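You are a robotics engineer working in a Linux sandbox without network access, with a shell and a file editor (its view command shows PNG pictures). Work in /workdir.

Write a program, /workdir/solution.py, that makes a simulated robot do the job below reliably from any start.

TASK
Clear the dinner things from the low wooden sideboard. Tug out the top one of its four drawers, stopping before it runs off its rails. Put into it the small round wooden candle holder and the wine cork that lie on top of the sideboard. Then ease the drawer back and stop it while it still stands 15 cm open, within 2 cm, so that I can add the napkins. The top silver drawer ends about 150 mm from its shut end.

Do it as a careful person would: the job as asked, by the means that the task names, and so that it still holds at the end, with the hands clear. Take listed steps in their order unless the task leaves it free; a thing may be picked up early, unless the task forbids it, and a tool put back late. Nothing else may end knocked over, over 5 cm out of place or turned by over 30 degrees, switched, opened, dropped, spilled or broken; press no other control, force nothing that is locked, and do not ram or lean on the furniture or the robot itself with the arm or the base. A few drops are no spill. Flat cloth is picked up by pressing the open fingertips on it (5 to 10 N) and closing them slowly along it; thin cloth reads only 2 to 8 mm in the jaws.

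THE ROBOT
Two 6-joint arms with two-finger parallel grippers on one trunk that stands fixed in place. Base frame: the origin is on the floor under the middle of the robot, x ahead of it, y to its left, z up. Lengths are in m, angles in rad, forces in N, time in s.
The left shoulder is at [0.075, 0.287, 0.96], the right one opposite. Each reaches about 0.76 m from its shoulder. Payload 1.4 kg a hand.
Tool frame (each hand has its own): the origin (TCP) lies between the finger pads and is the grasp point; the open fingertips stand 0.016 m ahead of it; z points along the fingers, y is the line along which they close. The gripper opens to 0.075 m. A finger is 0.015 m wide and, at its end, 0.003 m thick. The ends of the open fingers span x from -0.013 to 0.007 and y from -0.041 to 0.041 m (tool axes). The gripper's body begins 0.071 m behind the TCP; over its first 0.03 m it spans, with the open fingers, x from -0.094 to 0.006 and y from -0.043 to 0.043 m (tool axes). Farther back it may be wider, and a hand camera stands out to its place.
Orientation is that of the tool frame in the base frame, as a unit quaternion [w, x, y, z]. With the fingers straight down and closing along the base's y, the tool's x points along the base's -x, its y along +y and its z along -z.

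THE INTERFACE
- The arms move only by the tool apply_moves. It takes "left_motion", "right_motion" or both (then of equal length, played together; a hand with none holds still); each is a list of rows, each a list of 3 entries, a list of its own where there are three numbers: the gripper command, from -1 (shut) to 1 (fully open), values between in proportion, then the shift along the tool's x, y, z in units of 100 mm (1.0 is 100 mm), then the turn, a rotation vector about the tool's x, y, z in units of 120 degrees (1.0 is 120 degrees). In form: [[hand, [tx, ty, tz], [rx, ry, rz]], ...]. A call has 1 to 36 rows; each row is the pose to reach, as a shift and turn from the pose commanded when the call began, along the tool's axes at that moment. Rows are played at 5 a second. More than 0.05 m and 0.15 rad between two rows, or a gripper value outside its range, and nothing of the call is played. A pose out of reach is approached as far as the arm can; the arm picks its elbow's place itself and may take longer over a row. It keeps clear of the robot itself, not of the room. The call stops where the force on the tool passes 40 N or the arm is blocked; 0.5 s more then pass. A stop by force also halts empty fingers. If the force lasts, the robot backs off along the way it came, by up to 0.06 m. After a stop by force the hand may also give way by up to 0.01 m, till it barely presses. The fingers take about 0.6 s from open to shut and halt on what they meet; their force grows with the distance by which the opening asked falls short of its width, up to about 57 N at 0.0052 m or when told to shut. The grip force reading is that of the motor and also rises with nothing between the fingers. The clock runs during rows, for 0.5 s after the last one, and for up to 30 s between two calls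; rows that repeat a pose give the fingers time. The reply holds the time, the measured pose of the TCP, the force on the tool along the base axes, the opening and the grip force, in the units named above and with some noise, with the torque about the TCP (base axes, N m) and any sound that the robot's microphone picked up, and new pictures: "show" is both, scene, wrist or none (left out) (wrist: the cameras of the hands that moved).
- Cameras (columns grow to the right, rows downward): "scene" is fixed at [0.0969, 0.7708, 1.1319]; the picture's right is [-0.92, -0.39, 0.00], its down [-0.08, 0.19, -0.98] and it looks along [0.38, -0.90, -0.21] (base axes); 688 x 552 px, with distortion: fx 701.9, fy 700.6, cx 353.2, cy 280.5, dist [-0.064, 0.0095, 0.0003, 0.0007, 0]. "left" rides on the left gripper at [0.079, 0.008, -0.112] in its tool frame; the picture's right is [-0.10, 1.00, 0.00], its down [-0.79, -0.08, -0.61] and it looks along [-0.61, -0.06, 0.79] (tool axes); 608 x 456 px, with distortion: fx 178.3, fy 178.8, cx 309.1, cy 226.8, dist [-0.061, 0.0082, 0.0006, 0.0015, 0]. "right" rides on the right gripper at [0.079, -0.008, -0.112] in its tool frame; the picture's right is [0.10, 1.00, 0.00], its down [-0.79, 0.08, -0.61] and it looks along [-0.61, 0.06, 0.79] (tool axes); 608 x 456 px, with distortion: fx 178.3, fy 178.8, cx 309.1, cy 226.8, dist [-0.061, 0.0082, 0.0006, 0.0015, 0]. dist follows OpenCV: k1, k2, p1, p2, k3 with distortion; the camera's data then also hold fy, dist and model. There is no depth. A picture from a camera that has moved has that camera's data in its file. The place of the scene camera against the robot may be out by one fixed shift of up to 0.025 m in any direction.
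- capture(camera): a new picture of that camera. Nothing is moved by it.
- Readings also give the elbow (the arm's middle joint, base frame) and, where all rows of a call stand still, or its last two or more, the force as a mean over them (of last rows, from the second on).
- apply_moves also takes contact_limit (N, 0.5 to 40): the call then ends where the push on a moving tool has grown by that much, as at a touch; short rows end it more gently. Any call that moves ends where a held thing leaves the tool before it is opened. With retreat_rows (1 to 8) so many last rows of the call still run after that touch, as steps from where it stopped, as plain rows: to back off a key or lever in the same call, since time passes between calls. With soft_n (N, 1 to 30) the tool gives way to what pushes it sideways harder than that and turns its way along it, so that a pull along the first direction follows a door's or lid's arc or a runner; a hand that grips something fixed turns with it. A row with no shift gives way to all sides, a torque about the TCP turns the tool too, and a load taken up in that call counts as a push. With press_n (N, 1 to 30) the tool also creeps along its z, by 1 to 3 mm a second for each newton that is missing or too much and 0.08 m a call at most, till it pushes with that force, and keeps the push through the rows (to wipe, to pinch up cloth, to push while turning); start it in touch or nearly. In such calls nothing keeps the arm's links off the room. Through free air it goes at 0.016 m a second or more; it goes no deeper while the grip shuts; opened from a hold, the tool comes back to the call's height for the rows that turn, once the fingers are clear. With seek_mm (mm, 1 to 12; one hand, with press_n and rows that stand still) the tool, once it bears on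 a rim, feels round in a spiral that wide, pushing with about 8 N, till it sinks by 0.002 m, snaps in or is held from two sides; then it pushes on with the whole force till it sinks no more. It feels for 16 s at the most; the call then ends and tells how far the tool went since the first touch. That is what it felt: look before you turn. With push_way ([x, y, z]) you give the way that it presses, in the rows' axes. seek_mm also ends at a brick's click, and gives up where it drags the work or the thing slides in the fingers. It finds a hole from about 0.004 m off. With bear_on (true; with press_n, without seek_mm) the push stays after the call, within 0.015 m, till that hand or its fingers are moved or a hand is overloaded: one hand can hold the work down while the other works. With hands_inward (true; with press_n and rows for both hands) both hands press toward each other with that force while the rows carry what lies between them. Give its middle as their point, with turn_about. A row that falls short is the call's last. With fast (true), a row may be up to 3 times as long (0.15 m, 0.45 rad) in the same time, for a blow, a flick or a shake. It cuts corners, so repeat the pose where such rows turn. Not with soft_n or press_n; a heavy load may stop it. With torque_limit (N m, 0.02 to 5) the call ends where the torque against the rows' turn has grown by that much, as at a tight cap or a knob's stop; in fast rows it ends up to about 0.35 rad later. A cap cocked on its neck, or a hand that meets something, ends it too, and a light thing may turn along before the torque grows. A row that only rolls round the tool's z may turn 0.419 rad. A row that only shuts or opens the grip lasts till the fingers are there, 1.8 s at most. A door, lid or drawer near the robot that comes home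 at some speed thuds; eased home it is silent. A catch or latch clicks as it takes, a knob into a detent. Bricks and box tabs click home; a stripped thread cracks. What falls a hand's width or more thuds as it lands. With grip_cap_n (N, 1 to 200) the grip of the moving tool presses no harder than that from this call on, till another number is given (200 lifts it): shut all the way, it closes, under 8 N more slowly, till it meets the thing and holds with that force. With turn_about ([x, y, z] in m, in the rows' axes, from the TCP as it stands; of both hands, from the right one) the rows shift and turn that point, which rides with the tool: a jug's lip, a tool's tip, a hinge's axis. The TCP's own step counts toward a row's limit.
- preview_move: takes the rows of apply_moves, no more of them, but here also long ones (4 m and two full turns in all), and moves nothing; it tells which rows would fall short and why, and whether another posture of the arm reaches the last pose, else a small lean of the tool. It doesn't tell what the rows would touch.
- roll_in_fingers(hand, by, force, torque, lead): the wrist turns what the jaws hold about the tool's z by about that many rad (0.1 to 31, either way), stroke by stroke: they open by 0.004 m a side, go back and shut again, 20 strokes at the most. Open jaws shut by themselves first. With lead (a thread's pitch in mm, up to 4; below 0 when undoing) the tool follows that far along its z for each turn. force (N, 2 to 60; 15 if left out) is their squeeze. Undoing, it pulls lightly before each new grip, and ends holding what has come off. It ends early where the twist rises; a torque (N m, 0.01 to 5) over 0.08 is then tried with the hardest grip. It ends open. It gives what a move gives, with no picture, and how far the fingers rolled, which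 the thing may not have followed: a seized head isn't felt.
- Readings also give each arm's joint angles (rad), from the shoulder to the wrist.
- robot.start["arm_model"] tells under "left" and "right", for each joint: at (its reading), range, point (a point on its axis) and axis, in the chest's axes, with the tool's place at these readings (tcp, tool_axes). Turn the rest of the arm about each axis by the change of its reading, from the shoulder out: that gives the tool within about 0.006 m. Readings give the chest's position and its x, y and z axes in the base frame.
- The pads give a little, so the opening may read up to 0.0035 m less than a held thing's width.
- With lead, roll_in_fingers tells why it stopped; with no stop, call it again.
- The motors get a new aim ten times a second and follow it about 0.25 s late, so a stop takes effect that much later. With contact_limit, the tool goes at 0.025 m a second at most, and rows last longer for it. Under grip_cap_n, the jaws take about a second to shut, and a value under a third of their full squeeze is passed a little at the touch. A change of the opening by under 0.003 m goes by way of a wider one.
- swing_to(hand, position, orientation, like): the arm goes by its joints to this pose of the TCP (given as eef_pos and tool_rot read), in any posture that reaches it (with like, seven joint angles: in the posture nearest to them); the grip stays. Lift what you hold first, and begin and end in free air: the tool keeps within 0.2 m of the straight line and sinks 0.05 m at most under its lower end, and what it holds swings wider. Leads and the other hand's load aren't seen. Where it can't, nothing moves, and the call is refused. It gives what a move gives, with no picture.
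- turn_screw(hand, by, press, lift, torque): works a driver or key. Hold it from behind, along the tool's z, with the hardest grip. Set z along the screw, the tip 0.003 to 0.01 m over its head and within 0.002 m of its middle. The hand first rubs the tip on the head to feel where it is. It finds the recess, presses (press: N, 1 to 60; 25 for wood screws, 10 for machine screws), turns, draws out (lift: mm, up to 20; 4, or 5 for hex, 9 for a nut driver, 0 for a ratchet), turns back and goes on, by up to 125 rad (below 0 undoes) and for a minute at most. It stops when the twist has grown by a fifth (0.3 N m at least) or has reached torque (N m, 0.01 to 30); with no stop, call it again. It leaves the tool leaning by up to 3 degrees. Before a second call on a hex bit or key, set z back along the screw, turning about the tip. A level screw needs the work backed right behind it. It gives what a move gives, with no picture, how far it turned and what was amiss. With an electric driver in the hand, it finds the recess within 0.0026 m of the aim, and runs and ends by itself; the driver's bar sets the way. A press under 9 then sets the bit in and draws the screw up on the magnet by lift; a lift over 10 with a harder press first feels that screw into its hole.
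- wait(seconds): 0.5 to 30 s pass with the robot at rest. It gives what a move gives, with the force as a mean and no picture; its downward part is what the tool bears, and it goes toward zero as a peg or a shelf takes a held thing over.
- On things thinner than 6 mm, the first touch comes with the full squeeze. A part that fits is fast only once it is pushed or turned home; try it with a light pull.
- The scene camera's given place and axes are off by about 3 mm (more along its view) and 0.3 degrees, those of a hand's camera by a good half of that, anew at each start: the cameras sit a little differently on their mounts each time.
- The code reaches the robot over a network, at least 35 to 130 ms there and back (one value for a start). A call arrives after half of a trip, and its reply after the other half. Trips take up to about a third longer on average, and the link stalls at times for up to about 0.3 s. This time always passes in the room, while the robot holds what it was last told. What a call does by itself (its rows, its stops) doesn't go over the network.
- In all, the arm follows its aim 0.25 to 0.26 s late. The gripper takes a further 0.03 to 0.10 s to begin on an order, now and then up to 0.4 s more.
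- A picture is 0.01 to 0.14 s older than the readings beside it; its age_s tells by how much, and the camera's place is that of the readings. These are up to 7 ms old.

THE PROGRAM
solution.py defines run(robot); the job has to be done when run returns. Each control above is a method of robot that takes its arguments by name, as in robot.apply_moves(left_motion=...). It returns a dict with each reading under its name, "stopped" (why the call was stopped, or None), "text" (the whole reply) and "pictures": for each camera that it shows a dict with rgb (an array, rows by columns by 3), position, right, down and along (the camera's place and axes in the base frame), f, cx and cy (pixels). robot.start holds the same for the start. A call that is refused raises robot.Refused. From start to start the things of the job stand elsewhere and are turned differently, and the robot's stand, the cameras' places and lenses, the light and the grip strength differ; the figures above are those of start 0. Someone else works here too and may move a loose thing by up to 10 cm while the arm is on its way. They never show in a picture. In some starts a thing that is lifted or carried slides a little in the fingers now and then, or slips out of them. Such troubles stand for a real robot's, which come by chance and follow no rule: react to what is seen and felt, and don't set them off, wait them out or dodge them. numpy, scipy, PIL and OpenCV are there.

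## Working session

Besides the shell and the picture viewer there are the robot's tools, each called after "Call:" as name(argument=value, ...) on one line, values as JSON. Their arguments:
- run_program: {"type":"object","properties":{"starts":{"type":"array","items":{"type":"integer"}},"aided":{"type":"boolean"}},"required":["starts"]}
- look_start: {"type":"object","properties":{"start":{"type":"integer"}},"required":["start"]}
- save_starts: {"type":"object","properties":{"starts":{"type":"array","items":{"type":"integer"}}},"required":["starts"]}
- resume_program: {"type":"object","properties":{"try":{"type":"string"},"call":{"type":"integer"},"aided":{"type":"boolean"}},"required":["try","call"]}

Start 0 reads:
t: 0.0
left_eef_pos: [0.2616, 0.081, 1.0214]
left_tool_rot: [0.004, 0.002, 1.0, 0.002]
left_contact_force: [-0.1, 0.1, -0.2]
left_ft_torque: [0.01, -0.01, -0.04]
left_gripper_width: 0.075
left_gripper_force: 0.1
left_joint angles: [0.733, 0.23, 0.0, 1.401, 1.506, 1.578, 0.73]
left_elbow: [0.1201, 0.246, 1.2172]
right_eef_pos: [0.3027, -0.1398, 1.0214]
right_tool_rot: [0.0, -0.002, 1.0, -0.001]
right_contact_force: [-0.8, 1.1, 0.4]
right_ft_torque: [0.0, 0.01, -0.01]
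right_gripper_width: 0.075
right_gripper_force: 0.1
right_joint angles: [0.51, 0.23, 0.0, 1.403, 1.508, 1.573, 0.506]
right_elbow: [0.1301, -0.2609, 1.217]
chest position: [-0.0001, 0.0001, 0.9602]
chest axes: [[1.0, 0.0, 0.0], [0.0, 1.0, 0.0], [0.0, 0.0, 1.0]]
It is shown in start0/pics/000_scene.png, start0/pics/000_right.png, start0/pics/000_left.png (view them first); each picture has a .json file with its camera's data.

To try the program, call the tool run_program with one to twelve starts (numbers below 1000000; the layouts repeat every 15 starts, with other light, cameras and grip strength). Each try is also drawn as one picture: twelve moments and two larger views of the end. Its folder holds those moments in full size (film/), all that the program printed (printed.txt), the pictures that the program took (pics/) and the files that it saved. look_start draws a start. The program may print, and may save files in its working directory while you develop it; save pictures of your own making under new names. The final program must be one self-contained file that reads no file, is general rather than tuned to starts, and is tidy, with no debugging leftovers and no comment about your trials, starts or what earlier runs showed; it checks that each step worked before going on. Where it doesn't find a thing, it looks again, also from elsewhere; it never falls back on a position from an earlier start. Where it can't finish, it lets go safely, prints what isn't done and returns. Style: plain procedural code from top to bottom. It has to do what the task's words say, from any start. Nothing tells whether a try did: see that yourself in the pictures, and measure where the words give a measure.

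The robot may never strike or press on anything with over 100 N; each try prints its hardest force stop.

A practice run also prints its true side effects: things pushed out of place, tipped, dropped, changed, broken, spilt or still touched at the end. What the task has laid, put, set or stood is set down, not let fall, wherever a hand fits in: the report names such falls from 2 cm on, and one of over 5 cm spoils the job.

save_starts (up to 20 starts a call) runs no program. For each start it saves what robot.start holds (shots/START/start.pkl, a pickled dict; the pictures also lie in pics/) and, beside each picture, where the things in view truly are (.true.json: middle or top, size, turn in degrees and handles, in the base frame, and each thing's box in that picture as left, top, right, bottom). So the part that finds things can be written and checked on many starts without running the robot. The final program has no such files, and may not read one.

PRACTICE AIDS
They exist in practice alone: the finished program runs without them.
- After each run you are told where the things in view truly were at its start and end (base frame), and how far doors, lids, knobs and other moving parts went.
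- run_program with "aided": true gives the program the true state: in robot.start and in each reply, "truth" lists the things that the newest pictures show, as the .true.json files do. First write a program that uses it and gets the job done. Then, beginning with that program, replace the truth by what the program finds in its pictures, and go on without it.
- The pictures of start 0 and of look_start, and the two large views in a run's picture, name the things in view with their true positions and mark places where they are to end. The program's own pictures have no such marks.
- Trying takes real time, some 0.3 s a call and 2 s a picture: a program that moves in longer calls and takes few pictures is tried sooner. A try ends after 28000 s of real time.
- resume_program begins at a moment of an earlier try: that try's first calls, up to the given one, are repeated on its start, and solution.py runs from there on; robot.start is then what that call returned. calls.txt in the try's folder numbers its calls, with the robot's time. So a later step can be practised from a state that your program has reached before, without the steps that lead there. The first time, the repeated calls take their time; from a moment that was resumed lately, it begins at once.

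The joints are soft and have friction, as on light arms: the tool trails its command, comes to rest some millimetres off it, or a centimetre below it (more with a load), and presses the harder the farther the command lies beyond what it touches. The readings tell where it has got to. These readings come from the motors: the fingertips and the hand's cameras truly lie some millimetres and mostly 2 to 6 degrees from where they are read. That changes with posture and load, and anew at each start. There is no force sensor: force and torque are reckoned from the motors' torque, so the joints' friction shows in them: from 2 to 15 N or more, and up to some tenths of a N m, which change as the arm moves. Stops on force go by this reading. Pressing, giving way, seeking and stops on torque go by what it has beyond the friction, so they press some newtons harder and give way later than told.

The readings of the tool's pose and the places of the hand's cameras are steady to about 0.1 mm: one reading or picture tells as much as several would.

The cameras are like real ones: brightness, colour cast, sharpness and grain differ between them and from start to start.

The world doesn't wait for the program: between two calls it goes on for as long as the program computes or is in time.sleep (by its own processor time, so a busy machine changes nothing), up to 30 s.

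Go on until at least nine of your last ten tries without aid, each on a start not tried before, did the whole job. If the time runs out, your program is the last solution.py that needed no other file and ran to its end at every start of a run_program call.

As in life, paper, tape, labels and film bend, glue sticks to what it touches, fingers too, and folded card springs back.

```bash
cd /workdir; ls -laR . | head -50; cat start0/pics/*.json; nproc; free -g; python3 -c "import cv2, scipy, numpy; print(cv2.__version__, scipy.__version__, numpy.__version__)"; pip list 2>/dev/null
```

```text
.:
total 16
drwxr-xr-x  4 agent agent 4096 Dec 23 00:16 .
drwxr-xr-x 22 root  root  4096 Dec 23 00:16 ..
drwxr-xr-x  2 agent agent 4096 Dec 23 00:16 pics
drwxr-xr-x  3 agent agent 4096 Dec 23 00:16 start0

./pics:
total 8
drwxr-xr-x 2 agent agent 4096 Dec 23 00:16 .
drwxr-xr-x 4 agent agent 4096 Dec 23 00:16 ..

./start0:
total 12
drwxr-xr-x 3 agent agent 4096 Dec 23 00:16 .
drwxr-xr-x 4 agent agent 4096 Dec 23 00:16 ..
drwxr-xr-x 2 agent agent 4096 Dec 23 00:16 pics

./start0/pics:
total 1212
drwxr-xr-x 2 agent agent   4096 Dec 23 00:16 .
drwxr-xr-x 3 agent agent   4096 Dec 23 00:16 ..
-rw-r--r-- 1 agent agent    276 Jan  1  1970 000_left.json
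-rw-r--r-- 1 agent agent 416936 Jan  1  1970 000_left.png
-rw-r--r-- 1 agent agent    275 Jan  1  1970 000_right.json
-rw-r--r-- 1 agent agent 356577 Jan  1  1970 000_right.png
-rw-r--r-- 1 agent agent    275 Jan  1  1970 000_scene.json
-rw-r--r-- 1 agent agent 441474 Jan  1  1970 000_scene.png
{"position": [0.1819, 0.0886, 1.1331], "right": [0.1012, 0.9948, 0.0037], "down": [0.7822, -0.0819, 0.6176], "along": [0.6147, -0.0596, -0.7865], "f": 178.3, "cx": 309.1, "cy": 226.8, "fy": 178.8, "dist": [-0.061, 0.0082, 0.0006, 0.0015, 0], "model": "radial", "age_s": 0.121}{"position": [0.2234, -0.1475, 1.1339], "right": [-0.1007, 0.995, -0.0015], "down": [0.7861, 0.0805, 0.6129], "along": [0.6099, 0.0606, -0.7902], "f": 178.3, "cx": 309.1, "cy": 226.8, "fy": 178.8, "dist": [-0.061, 0.0082, 0.0006, 0.0015, 0], "model": "radial", "age_s": 0.12}{"position": [0.0969, 0.7708, 1.1319], "right": [-0.922, -0.3873, 0.0], "down": [-0.0804, 0.1913, -0.9782], "along": [0.3788, -0.9019, -0.2075], "f": 701.9, "cx": 353.2, "cy": 280.5, "fy": 700.6, "dist": [-0.064, 0.0095, 0.0003, 0.0007, 0], "model": "radial", "age_s": 0.125}2
               total        used        free      shared  buff/cache   available
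Mem:               3           0           3           0           0           3
Swap:              0           0           0
4.12.0 1.16.1 2.3.5
```

View /workdir/start0/pics/000_scene.png

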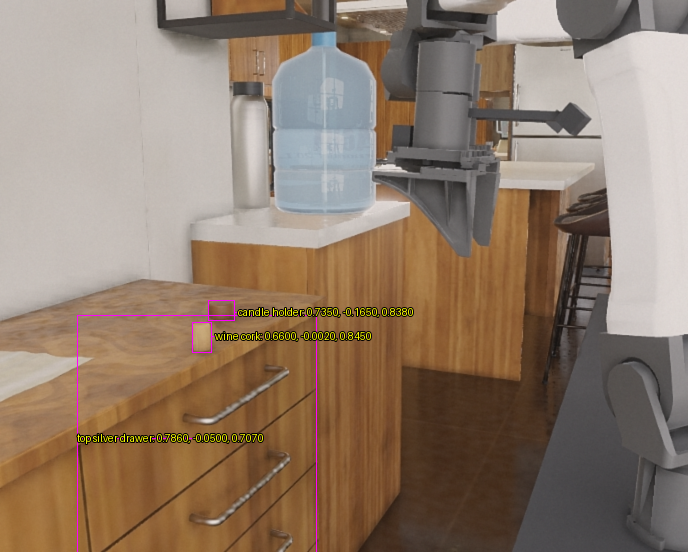

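View /workdir/start0/pics/000_right.png

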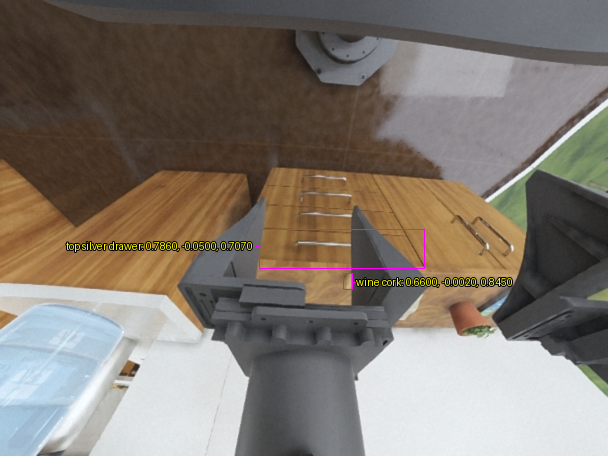

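View /workdir/start0/pics/000_left.png

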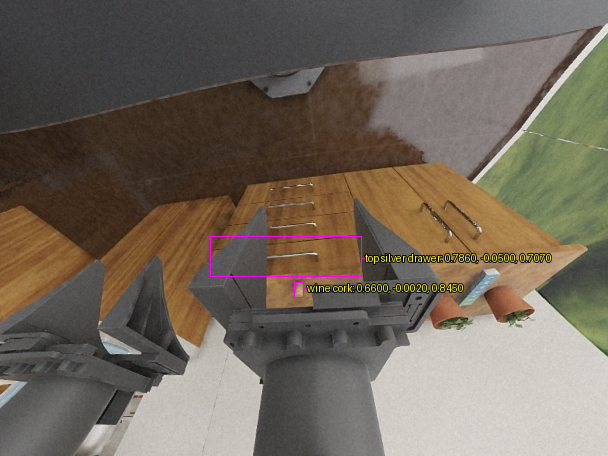

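Call:
save_starts(starts=[0,1,2,3,4,5,6,7,8,9,10,11,12,13,14,15,16,17,18,19])

```text
shots/0: start.pkl, pics/000_scene.true.json, pics/000_right.true.json, pics/000_left.true.json
shots/1: start.pkl, pics/000_scene.true.json, pics/000_right.true.json, pics/000_left.true.json
shots/2: start.pkl, pics/000_scene.true.json, pics/000_right.true.json, pics/000_left.true.json
shots/3: start.pkl, pics/000_scene.true.json, pics/000_right.true.json, pics/000_left.true.json
shots/4: start.pkl, pics/000_scene.true.json, pics/000_right.true.json, pics/000_left.true.json
shots/5: start.pkl, pics/000_scene.true.json, pics/000_right.true.json, pics/000_left.true.json
shots/6: start.pkl, pics/000_scene.true.json, pics/000_right.true.json, pics/000_left.true.json
shots/7: start.pkl, pics/000_scene.true.json, pics/000_right.true.json, pics/000_left.true.json
shots/8: start.pkl, pics/000_scene.true.json, pics/000_right.true.json, pics/000_left.true.json
shots/9: start.pkl, pics/000_scene.true.json, pics/000_right.true.json, pics/000_left.true.json
shots/10: start.pkl, pics/000_scene.true.json, pics/000_right.true.json, pics/000_left.true.json
shots/11: start.pkl, pics/000_scene.true.json, pics/000_right.true.json, pics/000_left.true.json
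shots/12: start.pkl, pics/000_scene.true.json, pics/000_right.true.json, pics/000_left.true.json
shots/13: start.pkl, pics/000_scene.true.json, pics/000_right.true.json, pics/000_left.true.json
shots/14: start.pkl, pics/000_scene.true.json, pics/000_right.true.json, pics/000_left.true.json
shots/15: start.pkl, pics/000_scene.true.json, pics/000_right.true.json, pics/000_left.true.json
shots/16: start.pkl, pics/000_scene.true.json, pics/000_right.true.json, pics/000_left.true.json
shots/17: start.pkl, pics/000_scene.true.json, pics/000_right.true.json, pics/000_left.true.json
shots/18: start.pkl, pics/000_scene.true.json, pics/000_right.true.json, pics/000_left.true.json
shots/19: start.pkl, pics/000_scene.true.json, pics/000_right.true.json, pics/000_left.true.json
```

```bash
cd /workdir; ls -R shots/0; cat shots/0/pics/*.true.json; python3 -c "
import pickle,pprint
d=pickle.load(open('shots/0/start.pkl','rb'))
for k,v in d.items():
    if k=='pictures':
        for c,p in v.items():
            print(c,{a:(b if a!='rgb' else b.shape) for a,b in p.items()})
    else: print(repr(k),':',v)
"
```

```text
shots/0:
pics
start.pkl

shots/0/pics:
000_left.json
000_left.png
000_left.true.json
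000_right.json
000_right.png
000_right.true.json
000_scene.json
000_scene.png
000_scene.true.json
{"time_s": 0.0, "things": [{"name": "top silver drawer", "centre": [0.786, -0.05, 0.707], "handles": [[0.61, -0.05, 0.75]], "moves": "slides", "axis": [-1.0, 0.0, 0.0], "now": 0.0, "shut_open": [0.0, 0.31], "box": [210, 236, 361, 276]}, {"name": "candle holder", "centre": [0.735, -0.165, 0.838], "size": [0.042, 0.042, 0.025], "yaw": -88.0, "tilt": 0, "foot_top_z": [0.825, 0.85]}, {"name": "wine cork", "centre": [0.66, -0.002, 0.845], "size": [0.024, 0.024, 0.04], "yaw": -127.0, "tilt": 0, "foot_top_z": [0.825, 0.865], "box": [294, 282, 303, 297]}]}{"time_s": 0.0, "things": [{"name": "top silver drawer", "centre": [0.786, -0.05, 0.707], "handles": [[0.61, -0.05, 0.75]], "moves": "slides", "axis": [-1.0, 0.0, 0.0], "now": 0.0, "shut_open": [0.0, 0.31], "box": [259, 229, 424, 268]}, {"name": "candle holder", "centre": [0.735, -0.165, 0.838], "size": [0.042, 0.042, 0.025], "yaw": -88.0, "tilt": 0, "foot_top_z": [0.825, 0.85]}, {"name": "wine cork", "centre": [0.66, -0.002, 0.845], "size": [0.024, 0.024, 0.04], "yaw": -127.0, "tilt": 0, "foot_top_z": [0.825, 0.865], "box": [343, 273, 352, 289]}]}{"time_s": 0.0, "things": [{"name": "top silver drawer", "centre": [0.786, -0.05, 0.707], "handles": [[0.61, -0.05, 0.75]], "moves": "slides", "axis": [-1.0, 0.0, 0.0], "now": 0.0, "shut_open": [0.0, 0.31], "box": [77, 315, 316, 560]}, {"name": "candle holder", "centre": [0.735, -0.165, 0.838], "size": [0.042, 0.042, 0.025], "yaw": -88.0, "tilt": 0, "foot_top_z": [0.825, 0.85], "box": [208, 300, 234, 320]}, {"name": "wine cork", "centre": [0.66, -0.002, 0.845], "size": [0.024, 0.024, 0.04], "yaw": -127.0, "tilt": 0, "foot_top_z": [0.825, 0.865], "box": [192, 322, 211, 352]}]}'stopped' : None
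'text' : t: 0.0
left_eef_pos: [0.2616, 0.081, 1.0214]
left_tool_rot: [0.004, 0.002, 1.0, 0.002]
left_contact_force: [-0.1, 0.1, -0.2]
left_ft_torque: [0.01, -0.01, -0.04]
left_gripper_width: 0.075
left_gripper_force: 0.1
left_joint angles: [0.733, 0.23, 0.0, 1.401, 1.506, 1.578, 0.73]
left_elbow: [0.1201, 0.246, 1.2172]
right_eef_pos: [0.3027, -0.1398, 1.0214]
right_tool_rot: [0.0, -0.002, 1.0, -0.001]
right_contact_force: [-0.8, 1.1, 0.4]
right_ft_torque: [0.0, 0.01, -0.01]
right_gripper_width: 0.075
right_gripper_force: 0.1
right_joint angles: [0.51, 0.23, 0.0, 1.403, 1.508, 1.573, 0.506]
right_elbow: [0.1301, -0.2609, 1.217]
chest position: [-0.0001, 0.0001, 0.9602]
chest axes: [[1.0, 0.0, 0.0], [0.0, 1.0, 0.0], [0.0, 0.0, 1.0]]
't' : 0.0
'left_eef_pos' : [0.2616, 0.081, 1.0214]
'left_tool_rot' : [0.004, 0.002, 1.0, 0.002]
'left_contact_force' : [-0.1, 0.1, -0.2]
'left_ft_torque' : [0.01, -0.01, -0.04]
'left_gripper_width' : 0.075
'left_gripper_force' : 0.1
'left_joint angles' : [0.733, 0.23, 0.0, 1.401, 1.506, 1.578, 0.73]
'left_elbow' : [0.1201, 0.246, 1.2172]
'right_eef_pos' : [0.3027, -0.1398, 1.0214]
'right_tool_rot' : [0.0, -0.002, 1.0, -0.001]
'right_contact_force' : [-0.8, 1.1, 0.4]
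'right_ft_torque' : [0.0, 0.01, -0.01]
'right_gripper_width' : 0.075
'right_gripper_force' : 0.1
'right_joint angles' : [0.51, 0.23, 0.0, 1.403, 1.508, 1.573, 0.506]
'right_elbow' : [0.1301, -0.2609, 1.217]
'chest position' : [-0.0001, 0.0001, 0.9602]
'chest axes' : [[1.0, 0.0, 0.0], [0.0, 1.0, 0.0], [0.0, 0.0, 1.0]]
scene {'position': array([0.0969, 0.7708, 1.1319]), 'right': array([-0.922 , -0.3873,  0.    ]), 'down': array([-0.0804,  0.1913, -0.9782]), 'along': array([ 0.3788, -0.9019, -0.2075]), 'f': 701.9, 'cx': 353.2, 'cy': 280.5, 'fy': 700.6, 'dist': array([-0.064 ,  0.0095,  0.0003,  0.0007,  0.    ]), 'model': 'radial', 'age_s': 0.125, 'rgb': (552, 688, 3)}
right {'position': array([ 0.2234, -0.1475,  1.1339]), 'right': array([-0.1007,  0.995 , -0.0015]), 'down': array([0.7861, 0.0805, 0.6129]), 'along': array([ 0.6099,  0.0606, -0.7902]), 'f': 178.3, 'cx': 309.1, 'cy': 226.8, 'fy': 178.8, 'dist': array([-0.061 ,  0.0082,  0.0006,  0.0015,  0.    ]), 'model': 'radial', 'age_s': 0.12, 'rgb': (456, 608, 3)}
left {'position': array([0.1819, 0.0886, 1.1331]), 'right': array([0.1012, 0.9948, 0.0037]), 'down': array([ 0.7822, -0.0819,  0.6176]), 'along': array([ 0.6147, -0.0596, -0.7865]), 'f': 178.3, 'cx': 309.1, 'cy': 226.8, 'fy': 178.8, 'dist': array([-0.061 ,  0.0082,  0.0006,  0.0015,  0.    ]), 'model': 'radial', 'age_s': 0.121, 'rgb': (456, 608, 3)}
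'arm_model' : {'left': {'at': [0.73234, 0.23003, 0.0, 1.4015, 1.50692, 1.57813, 0.72937], 'range': [[-2.58309, 3.01942], [-1.53589, 2.05949], [0.0, 0.0], [0.03491, 3.05433], [-1.53589, 1.53589], [0.03491, 3.10669], [-2.05949, 2.05949]], 'point': [[0.06, 0.3, -0.0409], [0.0749, 0.2866, 0.0], [0.0749, 0.2866, 0.0], [0.1196, 0.2464, 0.257], [0.3042, 0.0804, 0.302], [0.3338, 0.0539, 0.2282], [0.3046, 0.0804, 0.1927]], 'axis': [[0.0, 0.0, -1.0], [0.6686, 0.7437, 0.0], [0.0, 0.0, 0.0], [0.6686, 0.7437, 0.0], [0.6686, 0.7437, 0.0], [0.7437, -0.6686, 0.003], [-0.0071, -0.0034, 1.0]], 'slides': [False, False, False, False, False, False, False], 'tcp': [0.2616, 0.081, 0.0614], 'tool_axes': [[-1.0, 0.0029, -0.0071], [0.0029, 1.0, 0.0035], [0.0071, 0.0034, -1.0]]}, 'right': {'at': [0.51033, 0.22986, 0.0, 1.40272, 1.50884, 1.57202, 0.50649], 'range': [[-2.58309, 3.01942], [-1.53589, 2.05949], [0.0, 0.0], [0.03491, 3.05433], [-1.53589, 1.53589], [0.03491, 3.10669], [-2.05949, 2.05949]], 'point': [[0.06, -0.3, -0.0409], [0.0774, -0.2902, 0.0], [0.0774, -0.2902, 0.0], [0.1299, -0.2608, 0.2571], [0.3465, -0.1396, 0.3018], [0.381, -0.1203, 0.2278], [0.3466, -0.1396, 0.1925]], 'axis': [[0.0, 0.0, 1.0], [-0.4885, 0.8726, 0.0], [0.0, 0.0, 0.0], [-0.4885, 0.8726, 0.0], [-0.4885, 0.8726, 0.0], [-0.8726, -0.4885, -0.0002], [0.0008, -0.001, -1.0]], 'slides': [False, False, False, False, False, False, False], 'tcp': [0.3027, -0.1399, 0.0615], 'tool_axes': [[-1.0, -0.0039, -0.0008], [-0.0039, 1.0, -0.001], [0.0008, -0.001, -1.0]]}}
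```

```bash
cd /workdir; cat > ov.py <<'E'
import pickle,json,numpy as np
from PIL import Image,ImageDraw
for s in range(20):
    d=pickle.load(open(f'shots/{s}/start.pkl','rb'))
    T={}
    for c in ['scene','left','right']:
        for t in json.load(open(f'shots/{s}/pics/000_{c}.true.json'))['things']:
            t.pop('box',None);T[t['name']]=t
    p=d['pictures']['scene']
    print(s,'cam',p['position'],p['along'],p['f'],p['rgb'].shape,d['pictures']['left']['f'],d['pictures']['left']['rgb'].shape,d['left_eef_pos'],d['right_eef_pos'],d['chest position'])
    for t in T.values(): print('    ',t)
for k in range(0,20,6):
    W=Image.new('RGB',(688*3,552*2))
    for i,s in enumerate(range(k,min(k+6,20))):
        d=pickle.load(open(f'shots/{s}/start.pkl','rb'))
        im=Image.fromarray(d['pictures']['scene']['rgb']);ImageDraw.Draw(im).text((5,5),str(s),fill='red')
        W.paste(im,(688*(i%3),552*(i//3)))
    W.save(f'pics/ov{k}.png')
E
python3 ov.py
```

```text
0 cam [0.0969 0.7708 1.1319] [ 0.3788 -0.9019 -0.2075] 701.9 (552, 688, 3) 178.3 (456, 608, 3) [0.2616, 0.081, 1.0214] [0.3027, -0.1398, 1.0214] [-0.0001, 0.0001, 0.9602]
     {'name': 'top silver drawer', 'centre': [0.786, -0.05, 0.707], 'handles': [[0.61, -0.05, 0.75]], 'moves': 'slides', 'axis': [-1.0, 0.0, 0.0], 'now': 0.0, 'shut_open': [0.0, 0.31]}
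     {'name': 'candle holder', 'centre': [0.735, -0.165, 0.838], 'size': [0.042, 0.042, 0.025], 'yaw': -88.0, 'tilt': 0, 'foot_top_z': [0.825, 0.85]}
     {'name': 'wine cork', 'centre': [0.66, -0.002, 0.845], 'size': [0.024, 0.024, 0.04], 'yaw': -127.0, 'tilt': 0, 'foot_top_z': [0.825, 0.865]}
1 cam [ 0.0256 -0.7639  1.2746] [ 0.376   0.859  -0.3474] 599.2 (552, 688, 3) 178.3 (456, 608, 3) [0.2901, 0.1662, 1.0213] [0.2984, -0.1495, 1.0211] [-0.0001, -0.0001, 0.9601]
     {'name': 'top silver drawer', 'centre': [0.636, 0.05, 0.707], 'handles': [[0.46, 0.05, 0.75]], 'moves': 'slides', 'axis': [-1.0, 0.0, 0.0], 'now': 0.0, 'shut_open': [0.0, 0.31]}
     {'name': 'candle holder', 'centre': [0.688, -0.157, 0.838], 'size': [0.042, 0.042, 0.025], 'yaw': -118.0, 'tilt': 0, 'foot_top_z': [0.825, 0.85]}
     {'name': 'wine cork', 'centre': [0.631, 0.059, 0.845], 'size': [0.024, 0.024, 0.04], 'yaw': 28.0, 'tilt': 0, 'foot_top_z': [0.825, 0.865]}
2 cam [ 0.5993 -0.9578  1.0872] [-0.1429  0.9813 -0.1292] 701.9 (552, 688, 3) 178.3 (456, 608, 3) [0.2589, 0.0829, 1.0217] [0.255, -0.0994, 1.0209] [0.0001, 0.0, 0.9602]
     {'name': 'top silver drawer', 'centre': [0.786, 0.0, 0.707], 'handles': [[0.61, 0.0, 0.75]], 'moves': 'slides', 'axis': [-1.0, 0.0, 0.0], 'now': 0.0, 'shut_open': [0.0, 0.31]}
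     {'name': 'candle holder', 'centre': [0.668, -0.071, 0.838], 'size': [0.042, 0.042, 0.025], 'yaw': 23.0, 'tilt': 0, 'foot_top_z': [0.825, 0.85]}
     {'name': 'wine cork', 'centre': [0.753, 0.069, 0.845], 'size': [0.024, 0.024, 0.04], 'yaw': 88.0, 'tilt': 0, 'foot_top_z': [0.825, 0.865]}
3 cam [ 0.1162 -0.8686  1.2494] [ 0.3639  0.8762 -0.3159] 701.9 (552, 688, 3) 178.3 (456, 608, 3) [0.2555, 0.0942, 1.0214] [0.3215, -0.2284, 1.0216] [-0.0001, -0.0, 0.9601]
     {'name': 'top silver drawer', 'centre': [0.736, -0.05, 0.707], 'handles': [[0.56, -0.05, 0.75]], 'moves': 'slides', 'axis': [-1.0, 0.0, 0.0], 'now': 0.0, 'shut_open': [0.0, 0.31]}
     {'name': 'candle holder', 'centre': [0.723, -0.162, 0.838], 'size': [0.042, 0.042, 0.025], 'yaw': 93.0, 'tilt': 0, 'foot_top_z': [0.825, 0.85]}
     {'name': 'wine cork', 'centre': [0.72, -0.047, 0.845], 'size': [0.024, 0.024, 0.04], 'yaw': -117.0, 'tilt': 0, 'foot_top_z': [0.825, 0.865]}
4 cam [-0.2284  0.9688  1.1836] [ 0.552  -0.8124 -0.1879] 701.9 (552, 688, 3) 178.3 (456, 608, 3) [0.2616, 0.0774, 1.0216] [0.3015, -0.1414, 1.0214] [0.0002, 0.0, 0.9599]
     {'name': 'top silver drawer', 'centre': [0.786, -0.05, 0.707], 'handles': [[0.61, -0.05, 0.75]], 'moves': 'slides', 'axis': [-1.0, 0.0, 0.0], 'now': 0.0, 'shut_open': [0.0, 0.31]}
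     {'name': 'candle holder', 'centre': [0.705, -0.108, 0.838], 'size': [0.042, 0.042, 0.025], 'yaw': -167.0, 'tilt': 0, 'foot_top_z': [0.825, 0.85]}
     {'name': 'wine cork', 'centre': [0.694, 0.119, 0.845], 'size': [0.024, 0.024, 0.04], 'yaw': -173.0, 'tilt': 0, 'foot_top_z': [0.825, 0.865]}
5 cam [ 0.4941 -0.9759  1.205 ] [-0.0383  0.9583 -0.2831] 701.9 (552, 688, 3) 178.3 (456, 608, 3) [0.2629, 0.0694, 1.0219] [0.2482, -0.1114, 1.0212] [0.0001, 0.0001, 0.96]
     {'name': 'top silver drawer', 'centre': [0.786, -0.05, 0.707], 'handles': [[0.61, -0.05, 0.75]], 'moves': 'slides', 'axis': [-1.0, 0.0, 0.0], 'now': 0.0, 'shut_open': [0.0, 0.31]}
     {'name': 'candle holder', 'centre': [0.711, -0.156, 0.838], 'size': [0.042, 0.042, 0.025], 'yaw': -105.0, 'tilt': 0, 'foot_top_z': [0.825, 0.85]}
     {'name': 'wine cork', 'centre': [0.718, -0.046, 0.845], 'size': [0.024, 0.024, 0.04], 'yaw': -64.0, 'tilt': 0, 'foot_top_z': [0.825, 0.865]}
6 cam [-0.0536  0.6968  1.1804] [ 0.655  -0.7125 -0.2517] 701.9 (552, 688, 3) 178.3 (456, 608, 3) [0.2882, 0.1659, 1.0217] [0.2543, -0.0987, 1.0212] [0.0001, 0.0002, 0.96]
     {'name': 'top silver drawer', 'centre': [0.786, 0.0, 0.707], 'handles': [[0.61, 0.0, 0.75]], 'moves': 'slides', 'axis': [-1.0, 0.0, 0.0], 'now': 0.0, 'shut_open': [0.0, 0.31]}
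     {'name': 'candle holder', 'centre': [0.721, 0.013, 0.838], 'size': [0.042, 0.042, 0.025], 'yaw': 35.0, 'tilt': 0, 'foot_top_z': [0.825, 0.85]}
     {'name': 'wine cork', 'centre': [0.71, 0.14, 0.845], 'size': [0.024, 0.024, 0.04], 'yaw': -160.0, 'tilt': 0, 'foot_top_z': [0.825, 0.865]}
7 cam [0.5087 0.9605 1.0603] [-0.0565 -0.9928 -0.1054] 701.9 (552, 688, 3) 178.3 (456, 608, 3) [0.2556, 0.0981, 1.0212] [0.3012, -0.1509, 1.0243] [-0.0001, -0.0001, 0.9598]
     {'name': 'top silver drawer', 'centre': [0.786, 0.0, 0.707], 'handles': [[0.61, 0.0, 0.75]], 'moves': 'slides', 'axis': [-1.0, 0.0, 0.0], 'now': 0.0, 'shut_open': [0.0, 0.31]}
     {'name': 'candle holder', 'centre': [0.673, 0.019, 0.838], 'size': [0.042, 0.042, 0.025], 'yaw': 73.0, 'tilt': 0, 'foot_top_z': [0.825, 0.85]}
     {'name': 'wine cork', 'centre': [0.748, -0.041, 0.845], 'size': [0.024, 0.024, 0.04], 'yaw': -26.0, 'tilt': 0, 'foot_top_z': [0.825, 0.865]}
8 cam [0.2185 0.8692 1.3054] [ 0.2703 -0.8942 -0.3567] 701.9 (552, 688, 3) 178.3 (456, 608, 3) [0.3015, 0.147, 1.0215] [0.2509, -0.106, 1.0219] [0.0002, 0.0, 0.9601]
     {'name': 'top silver drawer', 'centre': [0.786, 0.05, 0.707], 'handles': [[0.61, 0.05, 0.75]], 'moves': 'slides', 'axis': [-1.0, 0.0, 0.0], 'now': 0.0, 'shut_open': [0.0, 0.31]}
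     {'name': 'candle holder', 'centre': [0.745, -0.118, 0.838], 'size': [0.042, 0.042, 0.025], 'yaw': 164.0, 'tilt': 0, 'foot_top_z': [0.825, 0.85]}
     {'name': 'wine cork', 'centre': [0.734, 0.215, 0.845], 'size': [0.024, 0.024, 0.04], 'yaw': -84.0, 'tilt': 0, 'foot_top_z': [0.825, 0.865]}
9 cam [0.1318 0.8552 1.0638] [ 0.348  -0.9292 -0.1242] 701.9 (552, 688, 3) 178.3 (456, 608, 3) [0.2557, 0.0983, 1.0211] [0.2998, -0.1482, 1.0213] [-0.0001, -0.0001, 0.96]
     {'name': 'top silver drawer', 'centre': [0.786, 0.0, 0.707], 'handles': [[0.61, 0.0, 0.75]], 'moves': 'slides', 'axis': [-1.0, 0.0, 0.0], 'now': 0.0, 'shut_open': [0.0, 0.31]}
     {'name': 'candle holder', 'centre': [0.704, -0.045, 0.838], 'size': [0.042, 0.042, 0.025], 'yaw': -175.0, 'tilt': 0, 'foot_top_z': [0.825, 0.85]}
     {'name': 'wine cork', 'centre': [0.735, 0.122, 0.845], 'size': [0.024, 0.024, 0.04], 'yaw': 0.0, 'tilt': 0, 'foot_top_z': [0.825, 0.865]}
10 cam [-0.1724  0.6822  1.1721] [ 0.5936 -0.7673 -0.2426] 701.9 (552, 688, 3) 178.3 (456, 608, 3) [0.2872, 0.1689, 1.0214] [0.2532, -0.1037, 1.021] [-0.0001, -0.0002, 0.9599]
     {'name': 'top silver drawer', 'centre': [0.736, 0.05, 0.707], 'handles': [[0.56, 0.05, 0.75]], 'moves': 'slides', 'axis': [-1.0, 0.0, 0.0], 'now': 0.0, 'shut_open': [0.0, 0.31]}
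     {'name': 'candle holder', 'centre': [0.688, -0.07, 0.838], 'size': [0.042, 0.042, 0.025], 'yaw': -77.0, 'tilt': 0, 'foot_top_z': [0.825, 0.85]}
     {'name': 'wine cork', 'centre': [0.652, 0.031, 0.845], 'size': [0.024, 0.024, 0.04], 'yaw': 84.0, 'tilt': 0, 'foot_top_z': [0.825, 0.865]}
11 cam [ 0.057  -1.0379  1.3252] [ 0.2452  0.9161 -0.3171] 701.9 (552, 688, 3) 178.3 (456, 608, 3) [0.2563, 0.4673, 1.0186] [0.2546, -0.0997, 1.0221] [0.0001, -0.0001, 0.96]
     {'name': 'top silver drawer', 'centre': [0.636, 0.05, 0.707], 'handles': [[0.46, 0.05, 0.75]], 'moves': 'slides', 'axis': [-1.0, 0.0, 0.0], 'now': 0.0, 'shut_open': [0.0, 0.31]}
     {'name': 'candle holder', 'centre': [0.603, -0.18, 0.838], 'size': [0.042, 0.042, 0.025], 'yaw': -21.0, 'tilt': 0, 'foot_top_z': [0.825, 0.85]}
     {'name': 'wine cork', 'centre': [0.67, 0.067, 0.845], 'size': [0.024, 0.024, 0.04], 'yaw': 172.0, 'tilt': 0, 'foot_top_z': [0.825, 0.865]}
12 cam [0.0266 0.7349 1.097 ] [ 0.4917 -0.8539 -0.1702] 701.9 (552, 688, 3) 178.3 (456, 608, 3) [0.2562, 0.0919, 1.0215] [0.283, -0.175, 1.0207] [0.0001, -0.0001, 0.9601]
     {'name': 'top silver drawer', 'centre': [0.786, -0.05, 0.707], 'handles': [[0.61, -0.05, 0.75]], 'moves': 'slides', 'axis': [-1.0, 0.0, 0.0], 'now': 0.0, 'shut_open': [0.0, 0.31]}
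     {'name': 'candle holder', 'centre': [0.718, -0.074, 0.838], 'size': [0.042, 0.042, 0.025], 'yaw': 107.0, 'tilt': 0, 'foot_top_z': [0.825, 0.85]}
     {'name': 'wine cork', 'centre': [0.754, 0.013, 0.845], 'size': [0.024, 0.024, 0.04], 'yaw': 108.0, 'tilt': 0, 'foot_top_z': [0.825, 0.865]}
13 cam [0.7373 0.9422 1.0972] [-0.2961 -0.9444 -0.1426] 701.9 (552, 688, 3) 178.3 (456, 608, 3) [0.2986, 0.1518, 1.0214] [0.2522, -0.1023, 1.0221] [-0.0001, 0.0001, 0.9601]
     {'name': 'top silver drawer', 'centre': [0.786, 0.0, 0.707], 'handles': [[0.61, 0.0, 0.75]], 'moves': 'slides', 'axis': [-1.0, 0.0, 0.0], 'now': 0.0, 'shut_open': [0.0, 0.31]}
     {'name': 'candle holder', 'centre': [0.673, -0.191, 0.838], 'size': [0.042, 0.042, 0.025], 'yaw': -87.0, 'tilt': 0, 'foot_top_z': [0.825, 0.85]}
     {'name': 'wine cork', 'centre': [0.689, 0.089, 0.845], 'size': [0.024, 0.024, 0.04], 'yaw': -158.0, 'tilt': 0, 'foot_top_z': [0.825, 0.865]}
14 cam [0.3697 0.9154 1.1787] [ 0.0892 -0.9698 -0.2269] 701.9 (552, 688, 3) 178.3 (456, 608, 3) [0.253, 0.1048, 1.0212] [0.2552, -0.0975, 1.0215] [-0.0001, -0.0, 0.9599]
     {'name': 'top silver drawer', 'centre': [0.786, 0.0, 0.707], 'handles': [[0.61, 0.0, 0.75]], 'moves': 'slides', 'axis': [-1.0, 0.0, 0.0], 'now': 0.0, 'shut_open': [0.0, 0.31]}
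     {'name': 'candle holder', 'centre': [0.696, -0.204, 0.838], 'size': [0.042, 0.042, 0.025], 'yaw': 61.0, 'tilt': 0, 'foot_top_z': [0.825, 0.85]}
     {'name': 'wine cork', 'centre': [0.715, 0.131, 0.845], 'size': [0.024, 0.024, 0.04], 'yaw': 75.0, 'tilt': 0, 'foot_top_z': [0.825, 0.865]}
15 cam [0.2036 0.8218 1.1413] [ 0.2207 -0.9502 -0.22  ] 701.9 (552, 688, 3) 178.3 (456, 608, 3) [0.2534, 0.1047, 1.0212] [0.2769, -0.184, 1.0207] [0.0001, 0.0, 0.96]
     {'name': 'top silver drawer', 'centre': [0.786, -0.05, 0.707], 'handles': [[0.61, -0.05, 0.75]], 'moves': 'slides', 'axis': [-1.0, 0.0, 0.0], 'now': 0.0, 'shut_open': [0.0, 0.31]}
     {'name': 'candle holder', 'centre': [0.735, -0.165, 0.838], 'size': [0.042, 0.042, 0.025], 'yaw': -88.0, 'tilt': 0, 'foot_top_z': [0.825, 0.85]}
     {'name': 'wine cork', 'centre': [0.66, -0.002, 0.845], 'size': [0.024, 0.024, 0.04], 'yaw': -127.0, 'tilt': 0, 'foot_top_z': [0.825, 0.865]}
16 cam [0.0366 0.8979 1.1997] [ 0.2794 -0.9263 -0.2528] 701.9 (552, 688, 3) 178.3 (456, 608, 3) [0.2997, 0.1449, 1.0219] [0.2952, -0.1508, 1.0207] [0.0, 0.0, 0.96]
     {'name': 'top silver drawer', 'centre': [0.636, 0.05, 0.707], 'handles': [[0.46, 0.05, 0.75]], 'moves': 'slides', 'axis': [-1.0, 0.0, 0.0], 'now': 0.0, 'shut_open': [0.0, 0.31]}
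     {'name': 'candle holder', 'centre': [0.688, -0.157, 0.838], 'size': [0.042, 0.042, 0.025], 'yaw': -118.0, 'tilt': 0, 'foot_top_z': [0.825, 0.85]}
     {'name': 'wine cork', 'centre': [0.631, 0.059, 0.845], 'size': [0.024, 0.024, 0.04], 'yaw': 28.0, 'tilt': 0, 'foot_top_z': [0.825, 0.865]}
17 cam [0.926  0.8195 1.3062] [-0.4494 -0.8197 -0.3552] 701.9 (552, 688, 3) 178.3 (456, 608, 3) [0.2529, 0.1005, 1.0214] [0.2596, -0.0863, 1.0209] [-0.0001, -0.0, 0.96]
     {'name': 'top silver drawer', 'centre': [0.786, 0.0, 0.707], 'handles': [[0.61, 0.0, 0.75]], 'moves': 'slides', 'axis': [-1.0, 0.0, 0.0], 'now': 0.0, 'shut_open': [0.0, 0.31]}
     {'name': 'candle holder', 'centre': [0.668, -0.071, 0.838], 'size': [0.042, 0.042, 0.025], 'yaw': 23.0, 'tilt': 0, 'foot_top_z': [0.825, 0.85]}
     {'name': 'wine cork', 'centre': [0.753, 0.069, 0.845], 'size': [0.024, 0.024, 0.04], 'yaw': 88.0, 'tilt': 0, 'foot_top_z': [0.825, 0.865]}
18 cam [0.2534 0.8719 1.0698] [ 0.1538 -0.9759 -0.1547] 701.9 (552, 688, 3) 178.3 (456, 608, 3) [0.2578, 0.0929, 1.0215] [0.2955, -0.1623, 1.0243] [0.0, -0.0, 0.9601]
     {'name': 'top silver drawer', 'centre': [0.736, -0.05, 0.707], 'handles': [[0.56, -0.05, 0.75]], 'moves': 'slides', 'axis': [-1.0, 0.0, 0.0], 'now': 0.0, 'shut_open': [0.0, 0.31]}
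     {'name': 'candle holder', 'centre': [0.723, -0.162, 0.838], 'size': [0.042, 0.042, 0.025], 'yaw': 93.0, 'tilt': 0, 'foot_top_z': [0.825, 0.85]}
     {'name': 'wine cork', 'centre': [0.72, -0.047, 0.845], 'size': [0.024, 0.024, 0.04], 'yaw': -117.0, 'tilt': 0, 'foot_top_z': [0.825, 0.865]}
19 cam [-0.0585  0.6493  1.1617] [ 0.5743 -0.7857 -0.2301] 701.9 (552, 688, 3) 178.3 (456, 608, 3) [0.2609, 0.0779, 1.0217] [0.2892, -0.1625, 1.0211] [-0.0, -0.0, 0.9601]
     {'name': 'top silver drawer', 'centre': [0.786, -0.05, 0.707], 'handles': [[0.61, -0.05, 0.75]], 'moves': 'slides', 'axis': [-1.0, 0.0, 0.0], 'now': 0.0, 'shut_open': [0.0, 0.31]}
     {'name': 'candle holder', 'centre': [0.705, -0.108, 0.838], 'size': [0.042, 0.042, 0.025], 'yaw': -167.0, 'tilt': 0, 'foot_top_z': [0.825, 0.85]}
     {'name': 'wine cork', 'centre': [0.694, 0.119, 0.845], 'size': [0.024, 0.024, 0.04], 'yaw': -173.0, 'tilt': 0, 'foot_top_z': [0.825, 0.865]}
```

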